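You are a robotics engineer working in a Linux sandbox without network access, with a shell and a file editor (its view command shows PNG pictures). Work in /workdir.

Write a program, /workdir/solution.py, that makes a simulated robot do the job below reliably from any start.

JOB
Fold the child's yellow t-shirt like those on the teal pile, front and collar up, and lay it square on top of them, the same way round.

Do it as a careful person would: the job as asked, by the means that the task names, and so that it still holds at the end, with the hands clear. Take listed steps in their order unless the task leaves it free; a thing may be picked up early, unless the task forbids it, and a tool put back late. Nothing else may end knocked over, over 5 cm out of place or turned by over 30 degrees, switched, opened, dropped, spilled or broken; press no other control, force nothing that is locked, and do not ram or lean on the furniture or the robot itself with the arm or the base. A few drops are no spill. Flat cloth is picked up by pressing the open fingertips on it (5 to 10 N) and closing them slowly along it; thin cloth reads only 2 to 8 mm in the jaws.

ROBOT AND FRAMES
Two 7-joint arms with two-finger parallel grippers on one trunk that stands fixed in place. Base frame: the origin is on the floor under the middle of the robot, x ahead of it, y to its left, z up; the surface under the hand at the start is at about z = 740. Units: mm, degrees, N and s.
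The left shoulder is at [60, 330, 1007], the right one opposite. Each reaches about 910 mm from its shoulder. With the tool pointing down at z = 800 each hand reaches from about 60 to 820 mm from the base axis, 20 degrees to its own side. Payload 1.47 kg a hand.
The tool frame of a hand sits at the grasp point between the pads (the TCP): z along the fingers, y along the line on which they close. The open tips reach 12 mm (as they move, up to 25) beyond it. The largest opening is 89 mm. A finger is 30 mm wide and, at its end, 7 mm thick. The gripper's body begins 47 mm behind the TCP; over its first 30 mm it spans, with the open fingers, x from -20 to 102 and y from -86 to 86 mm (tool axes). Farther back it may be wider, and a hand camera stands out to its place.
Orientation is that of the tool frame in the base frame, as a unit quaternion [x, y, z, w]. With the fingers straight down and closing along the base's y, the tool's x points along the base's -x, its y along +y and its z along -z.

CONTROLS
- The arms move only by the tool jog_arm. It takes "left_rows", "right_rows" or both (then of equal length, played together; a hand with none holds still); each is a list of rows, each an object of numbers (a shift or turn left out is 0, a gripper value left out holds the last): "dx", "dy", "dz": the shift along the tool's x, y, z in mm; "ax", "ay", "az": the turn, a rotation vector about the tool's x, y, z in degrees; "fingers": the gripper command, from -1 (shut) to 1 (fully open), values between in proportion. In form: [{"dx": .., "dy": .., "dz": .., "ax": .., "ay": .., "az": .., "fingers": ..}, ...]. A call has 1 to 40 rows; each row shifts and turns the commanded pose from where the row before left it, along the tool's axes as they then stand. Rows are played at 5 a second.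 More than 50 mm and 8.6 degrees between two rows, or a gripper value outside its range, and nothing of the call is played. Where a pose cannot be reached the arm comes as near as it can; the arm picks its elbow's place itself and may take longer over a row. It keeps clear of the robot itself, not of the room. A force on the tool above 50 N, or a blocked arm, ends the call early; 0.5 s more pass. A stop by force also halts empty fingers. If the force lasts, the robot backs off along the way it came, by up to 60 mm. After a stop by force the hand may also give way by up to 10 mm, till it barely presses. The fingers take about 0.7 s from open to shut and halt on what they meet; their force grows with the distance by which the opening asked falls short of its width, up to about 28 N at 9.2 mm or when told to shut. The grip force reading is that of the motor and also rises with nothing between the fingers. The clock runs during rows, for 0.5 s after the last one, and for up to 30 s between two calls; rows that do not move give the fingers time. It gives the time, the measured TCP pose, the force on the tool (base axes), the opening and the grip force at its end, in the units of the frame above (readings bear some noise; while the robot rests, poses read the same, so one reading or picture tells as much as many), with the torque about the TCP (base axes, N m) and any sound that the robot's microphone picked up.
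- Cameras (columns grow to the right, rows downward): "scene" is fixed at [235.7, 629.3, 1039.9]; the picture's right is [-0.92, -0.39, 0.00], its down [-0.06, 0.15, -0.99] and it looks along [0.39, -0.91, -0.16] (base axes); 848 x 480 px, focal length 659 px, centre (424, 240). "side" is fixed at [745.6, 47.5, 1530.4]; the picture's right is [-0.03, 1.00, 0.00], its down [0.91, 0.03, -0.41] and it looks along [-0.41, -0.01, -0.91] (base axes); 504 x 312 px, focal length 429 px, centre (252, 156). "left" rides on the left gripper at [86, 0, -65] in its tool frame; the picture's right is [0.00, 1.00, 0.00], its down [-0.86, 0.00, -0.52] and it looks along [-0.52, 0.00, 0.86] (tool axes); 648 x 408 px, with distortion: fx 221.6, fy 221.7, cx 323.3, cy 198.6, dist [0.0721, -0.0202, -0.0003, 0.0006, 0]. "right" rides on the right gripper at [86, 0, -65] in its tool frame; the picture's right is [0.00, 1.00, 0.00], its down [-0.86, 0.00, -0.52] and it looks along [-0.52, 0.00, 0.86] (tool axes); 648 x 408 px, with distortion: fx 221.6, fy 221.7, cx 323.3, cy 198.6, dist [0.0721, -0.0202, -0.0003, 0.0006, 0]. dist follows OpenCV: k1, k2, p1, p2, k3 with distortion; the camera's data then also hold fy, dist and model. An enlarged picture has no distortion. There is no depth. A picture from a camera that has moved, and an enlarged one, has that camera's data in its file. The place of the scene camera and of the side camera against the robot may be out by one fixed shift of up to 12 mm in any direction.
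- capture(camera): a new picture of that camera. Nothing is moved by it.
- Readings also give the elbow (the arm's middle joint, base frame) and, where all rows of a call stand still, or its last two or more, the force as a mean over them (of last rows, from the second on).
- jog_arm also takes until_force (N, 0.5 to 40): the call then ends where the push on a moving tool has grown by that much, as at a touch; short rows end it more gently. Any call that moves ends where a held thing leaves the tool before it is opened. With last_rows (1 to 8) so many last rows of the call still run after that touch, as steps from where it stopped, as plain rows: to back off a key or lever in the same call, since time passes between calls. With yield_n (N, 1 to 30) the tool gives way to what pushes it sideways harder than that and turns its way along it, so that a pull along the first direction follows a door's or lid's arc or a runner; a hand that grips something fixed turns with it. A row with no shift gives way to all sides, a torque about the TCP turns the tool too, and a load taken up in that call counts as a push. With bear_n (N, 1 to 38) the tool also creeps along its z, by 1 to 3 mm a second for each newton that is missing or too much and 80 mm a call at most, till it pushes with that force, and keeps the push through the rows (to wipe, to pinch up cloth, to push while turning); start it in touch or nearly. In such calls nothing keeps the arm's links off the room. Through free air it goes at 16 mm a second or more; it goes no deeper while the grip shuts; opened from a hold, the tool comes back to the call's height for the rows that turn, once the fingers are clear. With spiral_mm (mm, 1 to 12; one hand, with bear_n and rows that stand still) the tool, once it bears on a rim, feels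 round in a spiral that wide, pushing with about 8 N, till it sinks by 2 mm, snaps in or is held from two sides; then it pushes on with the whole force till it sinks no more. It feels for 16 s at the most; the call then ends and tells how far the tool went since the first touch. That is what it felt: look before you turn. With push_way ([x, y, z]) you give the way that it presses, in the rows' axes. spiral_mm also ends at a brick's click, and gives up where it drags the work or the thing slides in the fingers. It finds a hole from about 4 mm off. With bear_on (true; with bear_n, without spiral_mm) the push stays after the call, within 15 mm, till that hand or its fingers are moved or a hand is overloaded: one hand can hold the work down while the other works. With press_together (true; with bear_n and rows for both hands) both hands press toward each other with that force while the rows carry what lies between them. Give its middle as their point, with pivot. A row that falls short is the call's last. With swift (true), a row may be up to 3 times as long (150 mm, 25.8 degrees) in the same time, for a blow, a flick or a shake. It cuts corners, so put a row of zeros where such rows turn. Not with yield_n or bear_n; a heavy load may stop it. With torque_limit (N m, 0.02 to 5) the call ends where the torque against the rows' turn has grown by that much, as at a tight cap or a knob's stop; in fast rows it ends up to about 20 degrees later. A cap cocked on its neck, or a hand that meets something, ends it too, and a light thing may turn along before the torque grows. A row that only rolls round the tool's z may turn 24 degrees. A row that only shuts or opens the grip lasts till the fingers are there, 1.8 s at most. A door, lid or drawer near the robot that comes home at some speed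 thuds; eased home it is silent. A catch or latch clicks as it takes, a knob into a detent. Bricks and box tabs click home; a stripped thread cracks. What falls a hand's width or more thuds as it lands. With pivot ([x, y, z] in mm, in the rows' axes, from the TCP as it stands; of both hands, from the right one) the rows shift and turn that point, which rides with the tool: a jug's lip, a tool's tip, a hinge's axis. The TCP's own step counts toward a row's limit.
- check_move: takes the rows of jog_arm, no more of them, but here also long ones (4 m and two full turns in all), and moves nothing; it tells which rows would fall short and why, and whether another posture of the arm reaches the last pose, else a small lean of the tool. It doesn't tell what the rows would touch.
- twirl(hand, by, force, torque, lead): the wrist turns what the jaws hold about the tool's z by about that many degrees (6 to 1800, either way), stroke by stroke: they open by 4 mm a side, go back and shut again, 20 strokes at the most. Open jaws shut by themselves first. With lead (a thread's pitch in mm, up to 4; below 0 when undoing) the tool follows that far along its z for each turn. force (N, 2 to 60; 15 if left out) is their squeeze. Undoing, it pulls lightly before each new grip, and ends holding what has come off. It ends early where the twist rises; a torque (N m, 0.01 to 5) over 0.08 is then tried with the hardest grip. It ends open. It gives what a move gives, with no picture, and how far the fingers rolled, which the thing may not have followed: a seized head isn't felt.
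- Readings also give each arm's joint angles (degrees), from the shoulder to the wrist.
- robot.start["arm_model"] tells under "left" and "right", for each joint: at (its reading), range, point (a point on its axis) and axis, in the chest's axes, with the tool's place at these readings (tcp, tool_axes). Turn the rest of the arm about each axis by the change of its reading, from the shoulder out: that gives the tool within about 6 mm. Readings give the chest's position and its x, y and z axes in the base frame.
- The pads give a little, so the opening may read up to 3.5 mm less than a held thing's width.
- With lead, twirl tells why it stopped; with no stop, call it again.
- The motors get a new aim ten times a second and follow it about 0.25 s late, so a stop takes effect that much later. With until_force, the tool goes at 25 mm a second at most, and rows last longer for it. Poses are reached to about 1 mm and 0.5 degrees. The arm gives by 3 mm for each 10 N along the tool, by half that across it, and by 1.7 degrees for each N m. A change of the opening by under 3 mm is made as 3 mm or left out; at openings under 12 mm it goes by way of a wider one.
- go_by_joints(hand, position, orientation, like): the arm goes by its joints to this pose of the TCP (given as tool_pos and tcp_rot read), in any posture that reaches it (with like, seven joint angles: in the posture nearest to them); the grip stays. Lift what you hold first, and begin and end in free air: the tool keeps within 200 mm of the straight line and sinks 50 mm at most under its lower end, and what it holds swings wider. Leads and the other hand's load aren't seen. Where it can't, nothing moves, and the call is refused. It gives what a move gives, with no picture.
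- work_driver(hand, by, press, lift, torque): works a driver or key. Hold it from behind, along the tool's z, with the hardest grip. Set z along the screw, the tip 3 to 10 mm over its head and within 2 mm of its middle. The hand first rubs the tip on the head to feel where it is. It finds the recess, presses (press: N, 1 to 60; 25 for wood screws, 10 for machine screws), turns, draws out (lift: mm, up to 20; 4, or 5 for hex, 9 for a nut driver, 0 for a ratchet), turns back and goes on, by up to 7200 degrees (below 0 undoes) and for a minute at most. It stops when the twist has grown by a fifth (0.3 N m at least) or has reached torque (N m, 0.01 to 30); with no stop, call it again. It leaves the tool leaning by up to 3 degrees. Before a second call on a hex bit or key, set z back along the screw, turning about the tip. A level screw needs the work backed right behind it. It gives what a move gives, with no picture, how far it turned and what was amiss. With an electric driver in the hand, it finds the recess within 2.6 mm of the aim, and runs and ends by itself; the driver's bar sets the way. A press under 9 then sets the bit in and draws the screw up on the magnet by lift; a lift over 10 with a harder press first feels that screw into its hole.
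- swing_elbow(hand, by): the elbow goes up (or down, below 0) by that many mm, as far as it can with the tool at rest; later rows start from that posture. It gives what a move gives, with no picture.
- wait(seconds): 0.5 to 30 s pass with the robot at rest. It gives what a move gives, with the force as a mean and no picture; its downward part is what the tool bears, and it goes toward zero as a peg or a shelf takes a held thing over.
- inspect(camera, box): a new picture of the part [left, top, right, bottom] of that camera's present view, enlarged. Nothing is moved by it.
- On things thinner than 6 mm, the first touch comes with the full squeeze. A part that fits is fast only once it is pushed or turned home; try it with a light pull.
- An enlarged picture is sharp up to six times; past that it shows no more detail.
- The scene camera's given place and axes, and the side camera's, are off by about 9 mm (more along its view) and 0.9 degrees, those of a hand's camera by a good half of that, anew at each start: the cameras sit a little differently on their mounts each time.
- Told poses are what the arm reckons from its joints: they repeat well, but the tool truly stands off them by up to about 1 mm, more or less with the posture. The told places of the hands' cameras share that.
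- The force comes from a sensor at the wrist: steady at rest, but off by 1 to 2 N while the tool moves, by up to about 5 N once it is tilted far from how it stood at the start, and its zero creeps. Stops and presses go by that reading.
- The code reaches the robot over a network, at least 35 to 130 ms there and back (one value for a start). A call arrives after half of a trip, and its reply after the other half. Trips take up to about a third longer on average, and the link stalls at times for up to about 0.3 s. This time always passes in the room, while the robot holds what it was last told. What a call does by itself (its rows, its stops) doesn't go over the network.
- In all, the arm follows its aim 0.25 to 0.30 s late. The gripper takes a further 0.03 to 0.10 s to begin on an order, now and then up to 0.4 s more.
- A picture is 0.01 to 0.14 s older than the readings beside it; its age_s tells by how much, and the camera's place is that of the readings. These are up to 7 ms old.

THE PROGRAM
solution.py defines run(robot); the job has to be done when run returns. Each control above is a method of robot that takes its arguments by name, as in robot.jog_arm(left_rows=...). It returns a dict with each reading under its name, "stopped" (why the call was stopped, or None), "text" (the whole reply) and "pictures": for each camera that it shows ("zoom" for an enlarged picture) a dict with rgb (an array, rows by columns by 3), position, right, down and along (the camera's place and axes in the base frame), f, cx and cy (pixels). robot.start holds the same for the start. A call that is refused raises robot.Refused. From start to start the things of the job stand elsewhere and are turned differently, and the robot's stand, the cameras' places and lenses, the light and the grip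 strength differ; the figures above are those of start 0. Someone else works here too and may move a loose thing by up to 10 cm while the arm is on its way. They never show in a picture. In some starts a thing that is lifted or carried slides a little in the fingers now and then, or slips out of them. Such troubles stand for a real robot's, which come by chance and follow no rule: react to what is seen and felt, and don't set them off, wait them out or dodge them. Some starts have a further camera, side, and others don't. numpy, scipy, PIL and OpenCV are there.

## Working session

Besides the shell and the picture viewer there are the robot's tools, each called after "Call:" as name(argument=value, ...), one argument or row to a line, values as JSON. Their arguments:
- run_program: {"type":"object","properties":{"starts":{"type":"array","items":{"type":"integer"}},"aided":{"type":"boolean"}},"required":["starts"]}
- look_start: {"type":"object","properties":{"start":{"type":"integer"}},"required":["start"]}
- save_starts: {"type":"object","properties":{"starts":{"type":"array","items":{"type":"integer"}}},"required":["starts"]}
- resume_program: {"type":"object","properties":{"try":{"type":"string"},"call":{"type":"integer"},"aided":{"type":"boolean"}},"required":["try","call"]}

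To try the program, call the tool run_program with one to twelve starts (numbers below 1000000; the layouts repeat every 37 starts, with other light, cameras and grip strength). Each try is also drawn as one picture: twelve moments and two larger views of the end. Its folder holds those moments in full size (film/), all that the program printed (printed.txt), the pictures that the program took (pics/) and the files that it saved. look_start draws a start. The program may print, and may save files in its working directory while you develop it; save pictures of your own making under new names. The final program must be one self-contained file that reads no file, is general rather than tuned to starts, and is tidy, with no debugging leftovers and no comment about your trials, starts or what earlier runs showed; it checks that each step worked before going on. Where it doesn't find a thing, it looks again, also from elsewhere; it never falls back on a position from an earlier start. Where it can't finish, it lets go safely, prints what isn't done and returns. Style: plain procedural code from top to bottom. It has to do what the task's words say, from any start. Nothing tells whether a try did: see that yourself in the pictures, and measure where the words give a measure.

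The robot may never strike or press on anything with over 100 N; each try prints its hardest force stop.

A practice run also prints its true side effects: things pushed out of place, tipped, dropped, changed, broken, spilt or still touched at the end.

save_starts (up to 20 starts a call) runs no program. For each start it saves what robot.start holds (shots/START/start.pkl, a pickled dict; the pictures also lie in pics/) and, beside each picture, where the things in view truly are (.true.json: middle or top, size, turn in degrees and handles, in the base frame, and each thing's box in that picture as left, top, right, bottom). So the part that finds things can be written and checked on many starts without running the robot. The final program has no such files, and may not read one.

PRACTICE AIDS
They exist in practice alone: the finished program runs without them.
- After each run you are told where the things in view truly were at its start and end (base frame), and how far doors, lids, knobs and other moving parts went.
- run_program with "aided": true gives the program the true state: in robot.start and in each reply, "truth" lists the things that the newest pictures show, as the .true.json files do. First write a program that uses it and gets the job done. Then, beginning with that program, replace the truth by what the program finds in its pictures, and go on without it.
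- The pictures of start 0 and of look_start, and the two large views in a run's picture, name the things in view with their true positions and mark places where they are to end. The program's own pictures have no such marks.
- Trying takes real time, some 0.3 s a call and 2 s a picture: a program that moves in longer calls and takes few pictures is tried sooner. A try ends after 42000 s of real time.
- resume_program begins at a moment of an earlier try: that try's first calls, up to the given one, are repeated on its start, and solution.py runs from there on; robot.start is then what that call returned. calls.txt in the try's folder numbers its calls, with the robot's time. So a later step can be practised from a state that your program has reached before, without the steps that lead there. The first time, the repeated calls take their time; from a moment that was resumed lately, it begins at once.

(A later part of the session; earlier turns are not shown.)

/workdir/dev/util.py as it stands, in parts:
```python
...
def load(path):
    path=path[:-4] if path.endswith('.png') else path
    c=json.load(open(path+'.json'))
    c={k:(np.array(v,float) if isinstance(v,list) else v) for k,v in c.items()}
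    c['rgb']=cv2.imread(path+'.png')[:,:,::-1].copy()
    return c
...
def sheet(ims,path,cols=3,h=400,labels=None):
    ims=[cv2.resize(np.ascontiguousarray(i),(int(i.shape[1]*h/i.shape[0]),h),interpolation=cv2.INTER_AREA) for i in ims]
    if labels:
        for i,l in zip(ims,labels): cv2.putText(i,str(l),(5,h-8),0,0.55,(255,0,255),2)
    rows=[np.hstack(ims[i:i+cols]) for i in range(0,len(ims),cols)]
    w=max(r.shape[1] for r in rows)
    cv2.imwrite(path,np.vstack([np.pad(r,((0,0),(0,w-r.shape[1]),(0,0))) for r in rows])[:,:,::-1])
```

View /workdir/start0/pics/000_side.png

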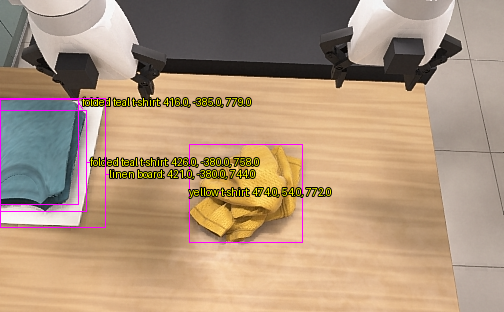

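```bash
cd /workdir; ls runs/007_start0 runs/007_start0/film runs/004_start1 runs/006_start0/pics; ls -t view | head -30; cat dev/e2.py dev/e3.py dev/e4.py; cat shots/0/pics/000_side.true.json | head -80
```

```text
runs/004_start1:
calls.txt
film
film.png
pics
printed.txt
solution.py

runs/006_start0/pics:
060_left.json
060_left.png
066_left.json
066_left.png
067_right.json
067_right.png
069_scene.json
069_scene.png
070_left.json
070_left.png
071_right.json
071_right.png
075_side.json
075_side.png
076_zoom.json
076_zoom.png
081_left.json
081_left.png
082_right.json
082_right.png
084_scene.json
084_scene.png
085_left.json
085_left.png
086_right.json
086_right.png
090_side.json
090_side.png
091_zoom.json
091_zoom.png

runs/007_start0:
calls.txt
film
film.png
log.txt
pics
printed.txt
solution.py

runs/007_start0/film:
00_26s.png
01_32s.png
02_43s.png
03_54s.png
04_62s.png
05_69s.png
06_77s.png
07_83s.png
08_90s.png
09_92s.png
10_99s.png
11_99s.png
a.png
survey_side.png
survey_right.png

def run(robot):
    T0 = time.time(); print("wall", T0)
    begin(robot)
    t = shirt(); tr()
    c = np.array(t["centre"])
    a, b = sorted([np.array(p) for p in t["own_corners"][2:]], key=lambda p: -p[1])
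    y0 = c[1]
    d = a - b; yaw = np.degrees(np.arctan2(d[1], d[0])) - 90
    w = 45
    RL, RR = down(yaw + 90), down(yaw - 90)
    RL, RR = down(yaw), down(yaw)
    a[2] = b[2] = 740 + tip(w) + 10
    up = np.array([0, 0, 120])
    go(left=(a + up, RL, grip(w)), right=(b + up, RR, grip(w)))
    shoot("left"); shoot("right")
    go(left=(a, RL), right=(b, RR), step=30)
    print(pinch(HANDS, w)["text"])
    shoot("side"); tr("pinched")
    H = 1230
    R = down(0, 20, 0)
    go(left=([400, y0 + 170, H], R), right=([400, y0 - 170, H], R))
    shoot("side"); shoot("scene"); tr("lifted")
    r = go(left=([400, y0 + 290, H], R), right=([400, y0 - 290, H], R), until_force=3, step=10)
    print(r["text"])
    shoot("side"); shoot("scene"); tr("stretched")
    yl, yr = pos("left")[1] - 5, pos("right")[1] + 5
    path = [(290, 1200, 0), (310, 1130, 0), (500, 950, 10), (690, 790, 10), (720, 772, 0)]
    go(left=[([x, yl, z], down(0, l, 0)) for x, z, l in path], right=[([x, yr, z], down(0, l, 0)) for x, z, l in path], step=40)
    shoot("side"); tr("laid")
    go(left=[(None, None, grip(45)), (pos("left") + [0, 0, 50],), ([450, y0 + 330, 1150], down(0, 25, 180), 1)], right=[(None, None, grip(45)), (pos("right") + [0, 0, 50],), ([560, y0, 1100], down(0, 25, 180), 1)])
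    shoot("side"); shoot("right"); shoot("left"); tr("free")
    print("wall", time.time(), time.time() - T0)

def run(robot):
    begin(robot)
    shoot("left"); t = shirt(); tr()
    a, b = sorted([np.array(p) for p in t["own_corners"][:2]], key=lambda p: -p[1])
    w = 40
    go(left=([330, 300, 800], down(90), grip(w)), right=([330, -150, 800], down(-90), grip(w)))
    go(left=([330, 300, 750],), until_force=4)
    go(right=([330, -150, 750],), until_force=4)
    zl, zr = [pos(h)[2] + 0.3 * S[h + "_wrist_force"][2] for h in HANDS]
    print("touch", zl, zr)
    a = a + V(10, -20, 0); b = b + V(22, 20, 0)
    go(left=[(pos("left") + V(0, 0, 30),), (V(a[0], a[1], 800),), (V(a[0], a[1], zl + 0),)], right=[(pos("right") + V(0, 0, 30),), (V(b[0], b[1], 800),), (V(b[0], b[1], zr + 0),)])
    zoom("scene", a, 80); zoom("scene", b, 80)
    rows = [{"fingers": grip(w * (1 - (i + 1) / 3))} for i in range(3)]
    jog(left_rows=rows, right_rows=rows)
    zoom("scene", a, 80); zoom("scene", b, 80); shoot("left"); shoot("right"); tr("pinched")
    yl, yr = pos("left")[1], pos("right")[1]
    go(left=([470, yl, 860],), right=([470, yr, 860],))
    zoom("scene", pos("left"), 80); zoom("scene", pos("right"), 80); shoot("left"); shoot("right"); tr("up")
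    go(left=([430, yl, 1240],), right=([430, yr, 1240],))
    shoot("scene"); shoot("left"); shoot("right"); tr("hang")
    path = [(240, 1230, 0), (260, 1160, 0), (480, 950, 5), (670, 790, 5), (700, 772, 0)]
    go(left=[([x, yl, z], down(90, l, 0)) for x, z, l in path], right=[([x, yr, z], down(-90, l, 0)) for x, z, l in path], step=40)
    shoot("side"); tr("laid")
    go(left=[(None, None, grip(40)), (None, None, grip(40)),(pos("left") + [0, 0, 50],), ([400, 380, 1100], down(0), 1)], right=[(None, None, grip(40)), (None, None, grip(40)), (pos("right") + [0, 0, 50],), ([380, 20, 1130], down(0), 1)])
    shoot("side"); shoot("right"); shoot("left"); tr("free")
ZT = 764.3
def warn(r):
    for l in r["text"].split("\n"):
        if "reach" in l or "short" in l or "stopped" in l or "clear" in l: print("   !!", l[:260])
def close(hands, w, n=4, hold=2):
    rows = [{"dz": 0.02, "fingers": grip(w * (1 - (i + 1) / n))} for i in range(n)] + [{"dz": 0.02}] * hold
    return jog(**{h + "_rows": rows for h in hands})
def fold(P, w, yaw, l0, l1, tag, zend=8, k=0.7):
    """P: hand -> (start, end); leans are (angle, toward) per hand"""
    def R(h, f): return down(yaw[h], l0[h][0] + f * (l1[h][0] - l0[h][0]), l0[h][1])
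    def dz(h): return 15 * abs(np.sin(np.radians(l0[h][0]))) - 24 * (1 - np.cos(np.radians(l0[h][0])))
    def tcp(h, xy, z, f): return V(xy[0], xy[1], z + ZT - 24) - R(h, f).apply([0, 0, 24])
    warn(go(**{h: [(tcp(h, P[h][0], 70, 0), R(h, 0), grip(w))] for h in P}))
    warn(go(**{h: [(tcp(h, P[h][0], 12, 0),), (tcp(h, P[h][0], -0.5 + 15 * abs(np.sin(np.radians(l0[h][0]))), 0),)] for h in P}))
    close(P, w); tr(tag + " pinched")
    shoot("left"); shoot("right")
    way = {}
    for h, (a, b) in P.items():
        a, b = V(*a), V(*b); d = np.linalg.norm(b - a) / 2
        way[h] = []
        for th in np.radians([30, 60, 90, 120, 150, 180]):
            f = (1 - np.cos(th)) / 2
            way[h].append((tcp(h, a + (b - a) * f, k * d * np.sin(th) + zend * min(1, th), f), R(h, f)))
    warn(go(step=30, **way))
    shoot("scene"); shoot("left"); shoot("right"); tr(tag + " laid")
    rows = [{"dz": 0.02, "fingers": grip(w * (i + 1) / 2)} for i in range(2)] + [{"dz": 0.02}] * 2 + [{"dz": -15}, {"dz": -30}, {"dz": -30}]
    jog(**{h + "_rows": rows for h in P})
def look(tag):
    warn(go(left=([400, 380, 1100], down(0), 1), right=([380, 20, 1130], down(0), 1)))
    shoot("side"); shoot("right", [170, 30, 500, 260]); tr(tag)

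def run(robot):
    begin(robot)
    var = list(robot.start["pictures"])[0]
    print("variant", var, time.time())
    w = 26
    if var == "left":
        yaw = dict(left=0, right=0); z = dict(left=(0, 0), right=(0, 0))
        fold(dict(left=((655, 212), (655, 100)), right=((410, 235), (410, 70))), w, yaw, z, z, "L")
        look("L")
        fold(dict(left=((420, -95), (420, 25)), right=((655, -76), (655, 25))), w, yaw, z, z, "R")
        look("R")
    else:
        yaw = dict(left=90, right=-90); z = dict(left=(0, 90), right=(0, 90)); e = dict(left=(25, 90), right=(25, 90))
        fold(dict(left=((655, 208), (655, 104)), right=((410, 235), (410, 70))), w, yaw, z, e, "L")
        look("L")
        e = dict(left=(-25, 90), right=(-25, 90))
        fold(dict(left=((420, -95), (420, 25)), right=((655, -72), (655, 21))), w, yaw, z, e, "R")
        look("R")
    print("end", time.time())
{"time_s": 0.0, "things": [{"name": "yellow t-shirt", "centre": [474.0, 54.0, 772.0], "corners": [[373.0, 106.0, 744.0], [522.0, -63.0, 748.0], [572.0, 10.0, 742.0], [403.0, 154.0, 744.0]], "top_z": 851.0, "own_corners": [[395.0, 50.0, 741.0], [467.0, 59.0, 741.0], [523.0, -44.0, 741.0], [419.0, 131.0, 741.0]], "lies_open": 0.2, "neck": [558.0, 32.0, 745.0], "box": [189, 144, 302, 242]}, {"name": "folded teal t-shirt", "centre": [416.0, -385.0, 779.0], "size": [189.0, 229.0, 21.0], "yaw": -89.0, "tilt": 0, "foot_top_z": [769.0, 790.0], "box": [0, 99, 78, 204]}, {"name": "folded teal t-shirt", "centre": [426.0, -380.0, 758.0], "size": [189.0, 229.0, 21.0], "yaw": -91.0, "tilt": 0, "foot_top_z": [746.0, 770.0], "box": [0, 110, 86, 211]}, {"name": "linen board", "centre": [421.0, -380.0, 744.0], "size": [230.0, 270.0, 8.0], "yaw": -90.0, "tilt": 0, "foot_top_z": [740.0, 748.0], "box": [0, 98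, 105, 227]}]}
```

```bash
cd /workdir; ls runs/007_start0/pics | tr '\n' ' '; cat runs/007_start0/log.txt | cut -c1-220 | head -50; cat runs/005_start0/calls.txt | tail -30 | cut -c1-150
```

```text
059_right.json 059_right.png 064_left.json 064_left.png 065_right.json 065_right.png 068_scene.json 068_scene.png 069_left.json 069_left.png 070_right.json 070_right.png 074_side.json 074_side.png 075_zoom.json 075_zoom.png 081_left.json 081_left.png 082_right.json 082_right.png 084_scene.json 084_scene.png 085_left.json 085_left.png 086_right.json 086_right.png 090_side.json 090_side.png 091_zoom.json 091_zoom.png variant right 1798772165.3507466
go 12 2.933624267578125 | t 62.2 L [654.3, 207.0, 833.5] 26.0 [-0.5, 0.0, 0.1] R [409.7, 235.0, 833.5] 26.0 [-0.2, -0.3, 0.2] None []
go 3 7.442643642425537 | t 63.5 L [657.0, 207.8, 767.7] 26.0 [-1.3, -0.4, 6.0] R [410.5, 235.9, 767.2] 26.0 [0.7, -0.4, 5.3] None []
jog 33.4 | t 66.3 L [657.2, 208.2, 767.3] 2.1 [0.6, -0.2, 5.1] R [410.4, 236.0, 767.1] 4.4 [0.8, 0.4, 4.7] None []
TRUE L pinched [509.0, 63.0, 745.0] [[678.0, 218.0, 758.0], [688.0, -78.0, 758.0], [462.0, -118.0, 741.0], [409.0, 269.0, 743.0]] [311.0, 49.0, 743.0] 0.85 775.0
go 12 32.93623900413513 | t 69.4 L [654.3, 93.5, 772.2] 2.1 [-1.0, 1.4, 8.3] R [409.8, 62.0, 774.5] 4.4 [-1.9, 2.7, 15.1] None []
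TRUE L laid [509.0, 30.0, 748.0] [[684.0, 105.0, 770.0], [688.0, -76.0, 758.0], [462.0, -118.0, 741.0], [409.0, 101.0, 766.0]] [310.0, 46.0, 744.0] 0.62 782.0
jog 46.2 | t 74.2 L [653.9, 62.2, 831.7] 25.5 [-0.5, 0.1, 0.1] R [409.8, 27.7, 834.6] 26.5 [-0.2, 0.7, 2.1] None []
go 12 2.306232452392578 | t 77.3 L [399.7, 380.3, 1100.8] 88.4 [-0.5, 0.0, 0.3] R [379.9, 19.7, 1129.8] 88.9 [-0.1, -0.2, 0.2] None []
TRUE L [509.0, 30.0, 749.0] [[698.0, 110.0, 772.0], [688.0, -76.0, 758.0], [462.0, -118.0, 741.0], [397.0, 101.0, 765.0]] [310.0, 46.0, 744.0] 0.63 781.0
go 13 2.892103910446167 | t 81.4 L [419.8, -94.1, 833.9] 26.5 [0.0, 0.0, 0.2] R [653.1, -70.4, 834.1] 26.0 [0.4, -0.3, 0.1] None []
go 3 6.535208463668823 | t 82.5 L [421.8, -95.5, 768.7] 26.8 [-0.9, 1.4, 8.6] R [655.5, -71.8, 767.5] 26.0 [0.2, -0.4, 6.1] None []
jog 83.9 | t 89.6 L [422.6, -95.9, 769.3] 7.3 [1.8, -0.3, 7.8] R [655.6, -71.5, 767.1] 2.3 [-0.9, -0.7, 6.2] None []
TRUE R pinched [512.0, 30.0, 748.0] [[699.0, 112.0, 772.0], [673.0, -71.0, 760.0], [458.0, -118.0, 741.0], [399.0, 99.0, 765.0]] [314.0, 40.0, 743.0] 0.62 781.0
go 9 21.23577094078064 | t 92.0 L [416.7, 27.2, 787.6] 3.1 [1.5, -0.6, 0.7] R [651.9, 3.9, 795.4] 2.3 [-0.8, -0.9, -1.0] None []
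   !! right hand out of reach, approached as far as the arm can: row 8 (row 8: the arm is stretched; short by 23.0 mm and 5.0 degrees)
TRUE R laid [510.0, 51.0, 752.0] [[699.0, 112.0, 772.0], [689.0, -23.0, 779.0], [433.0, -27.0, 747.0], [399.0, 99.0, 765.0]] [313.0, 42.0, 744.0] 0.46 786.0
jog 18.7 | t 94.9 L [417.3, 32.3, 800.7] 26.5 [0.0, -0.1, 0.2] R [650.5, 5.3, 802.0] 26.5 [0.6, -1.1, -0.7] None []
go 12 8.731645584106445 | t 98.8 L [400.8, 379.9, 1100.1] 88.9 [-0.1, -0.1, 0.0] R [380.7, 17.0, 1129.0] 88.9 [0.4, -0.6, -0.4] None []
TRUE R [511.0, 49.0, 751.0] [[699.0, 112.0, 772.0], [703.0, -33.0, 769.0], [434.0, -30.0, 744.0], [399.0, 99.0, 765.0]] [314.0, 41.0, 744.0] 0.47 782.0
end 1798772447.6776092
22 34.2 s jog_arm
23 36.0 s jog_arm
24 36.1 s capture
25 36.1 s inspect
26 36.2 s capture
27 36.3 s inspect
28 43.3 s jog_arm
29 43.3 s capture
30 43.4 s inspect
31 43.4 s capture
32 43.5 s inspect
33 43.6 s capture
34 43.6 s capture
35 45.0 s jog_arm
36 45.0 s capture
37 45.1 s inspect
38 45.1 s capture
39 45.2 s inspect
40 45.3 s capture
41 45.3 s capture
42 47.9 s jog_arm
43 47.9 s capture
44 48.0 s capture
45 48.0 s capture
46 54.0 s jog_arm
47 54.1 s capture
48 58.3 s jog_arm
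49 58.4 s capture
50 58.5 s capture
51 58.5 s capture
```

View /workdir/runs/007_start0/film.png

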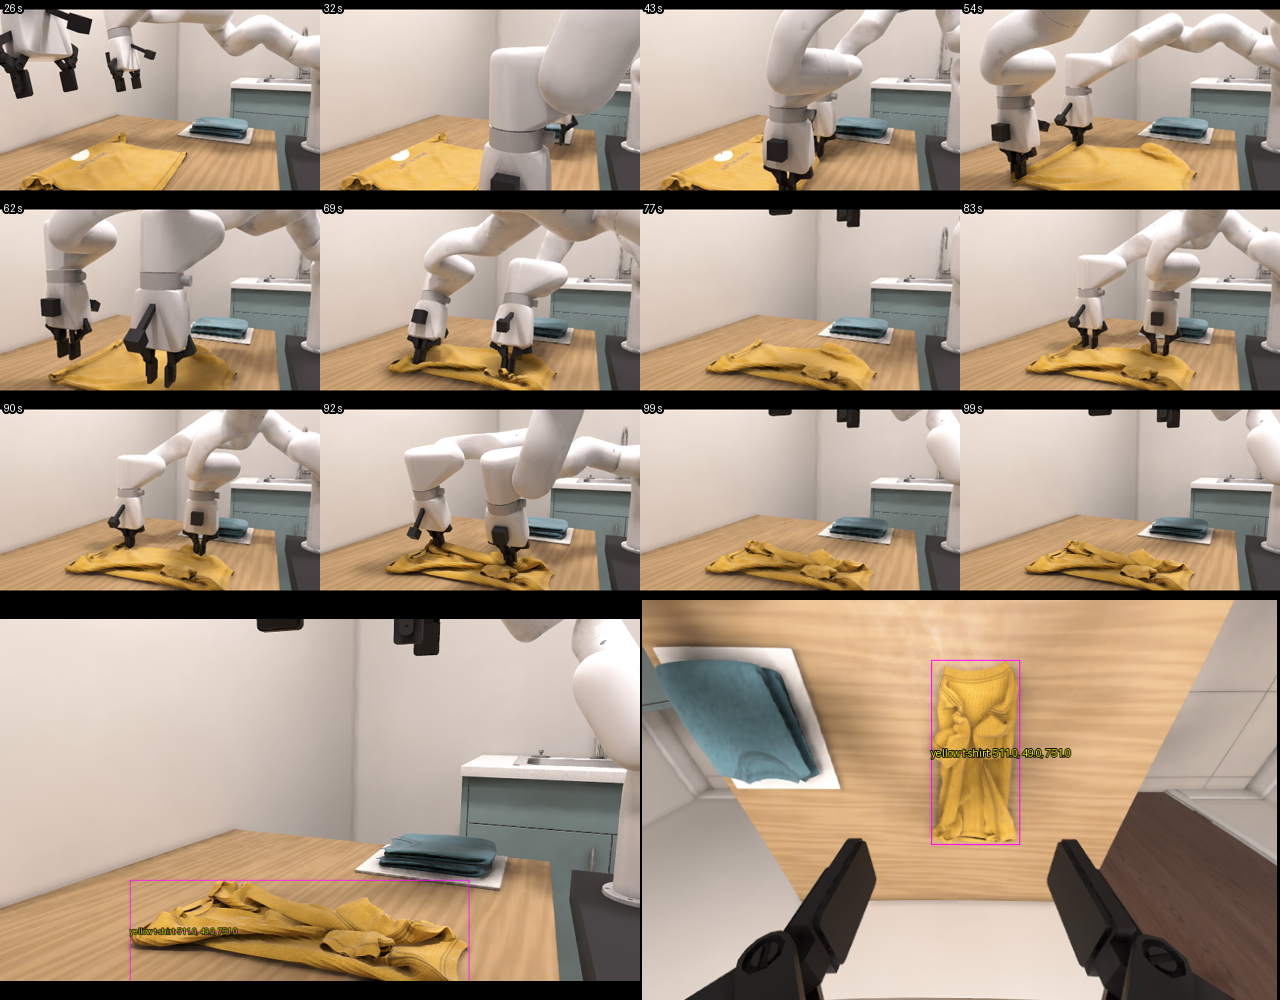

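```bash
cd /workdir; python -c "
import sys;sys.path.insert(0,'dev')
import util,glob
fs=['runs/006_start0/pics/076_zoom.png','runs/006_start0/pics/091_zoom.png','runs/006_start0/pics/069_scene.png']+sorted(glob.glob('runs/005_start0/pics/*'+'.png'))[-6:]
util.sheet([util.load(f)['rgb'] for f in fs],'view/a.png',3,330,[f[-20:] for f in fs])"
```

```text
(no output)
```

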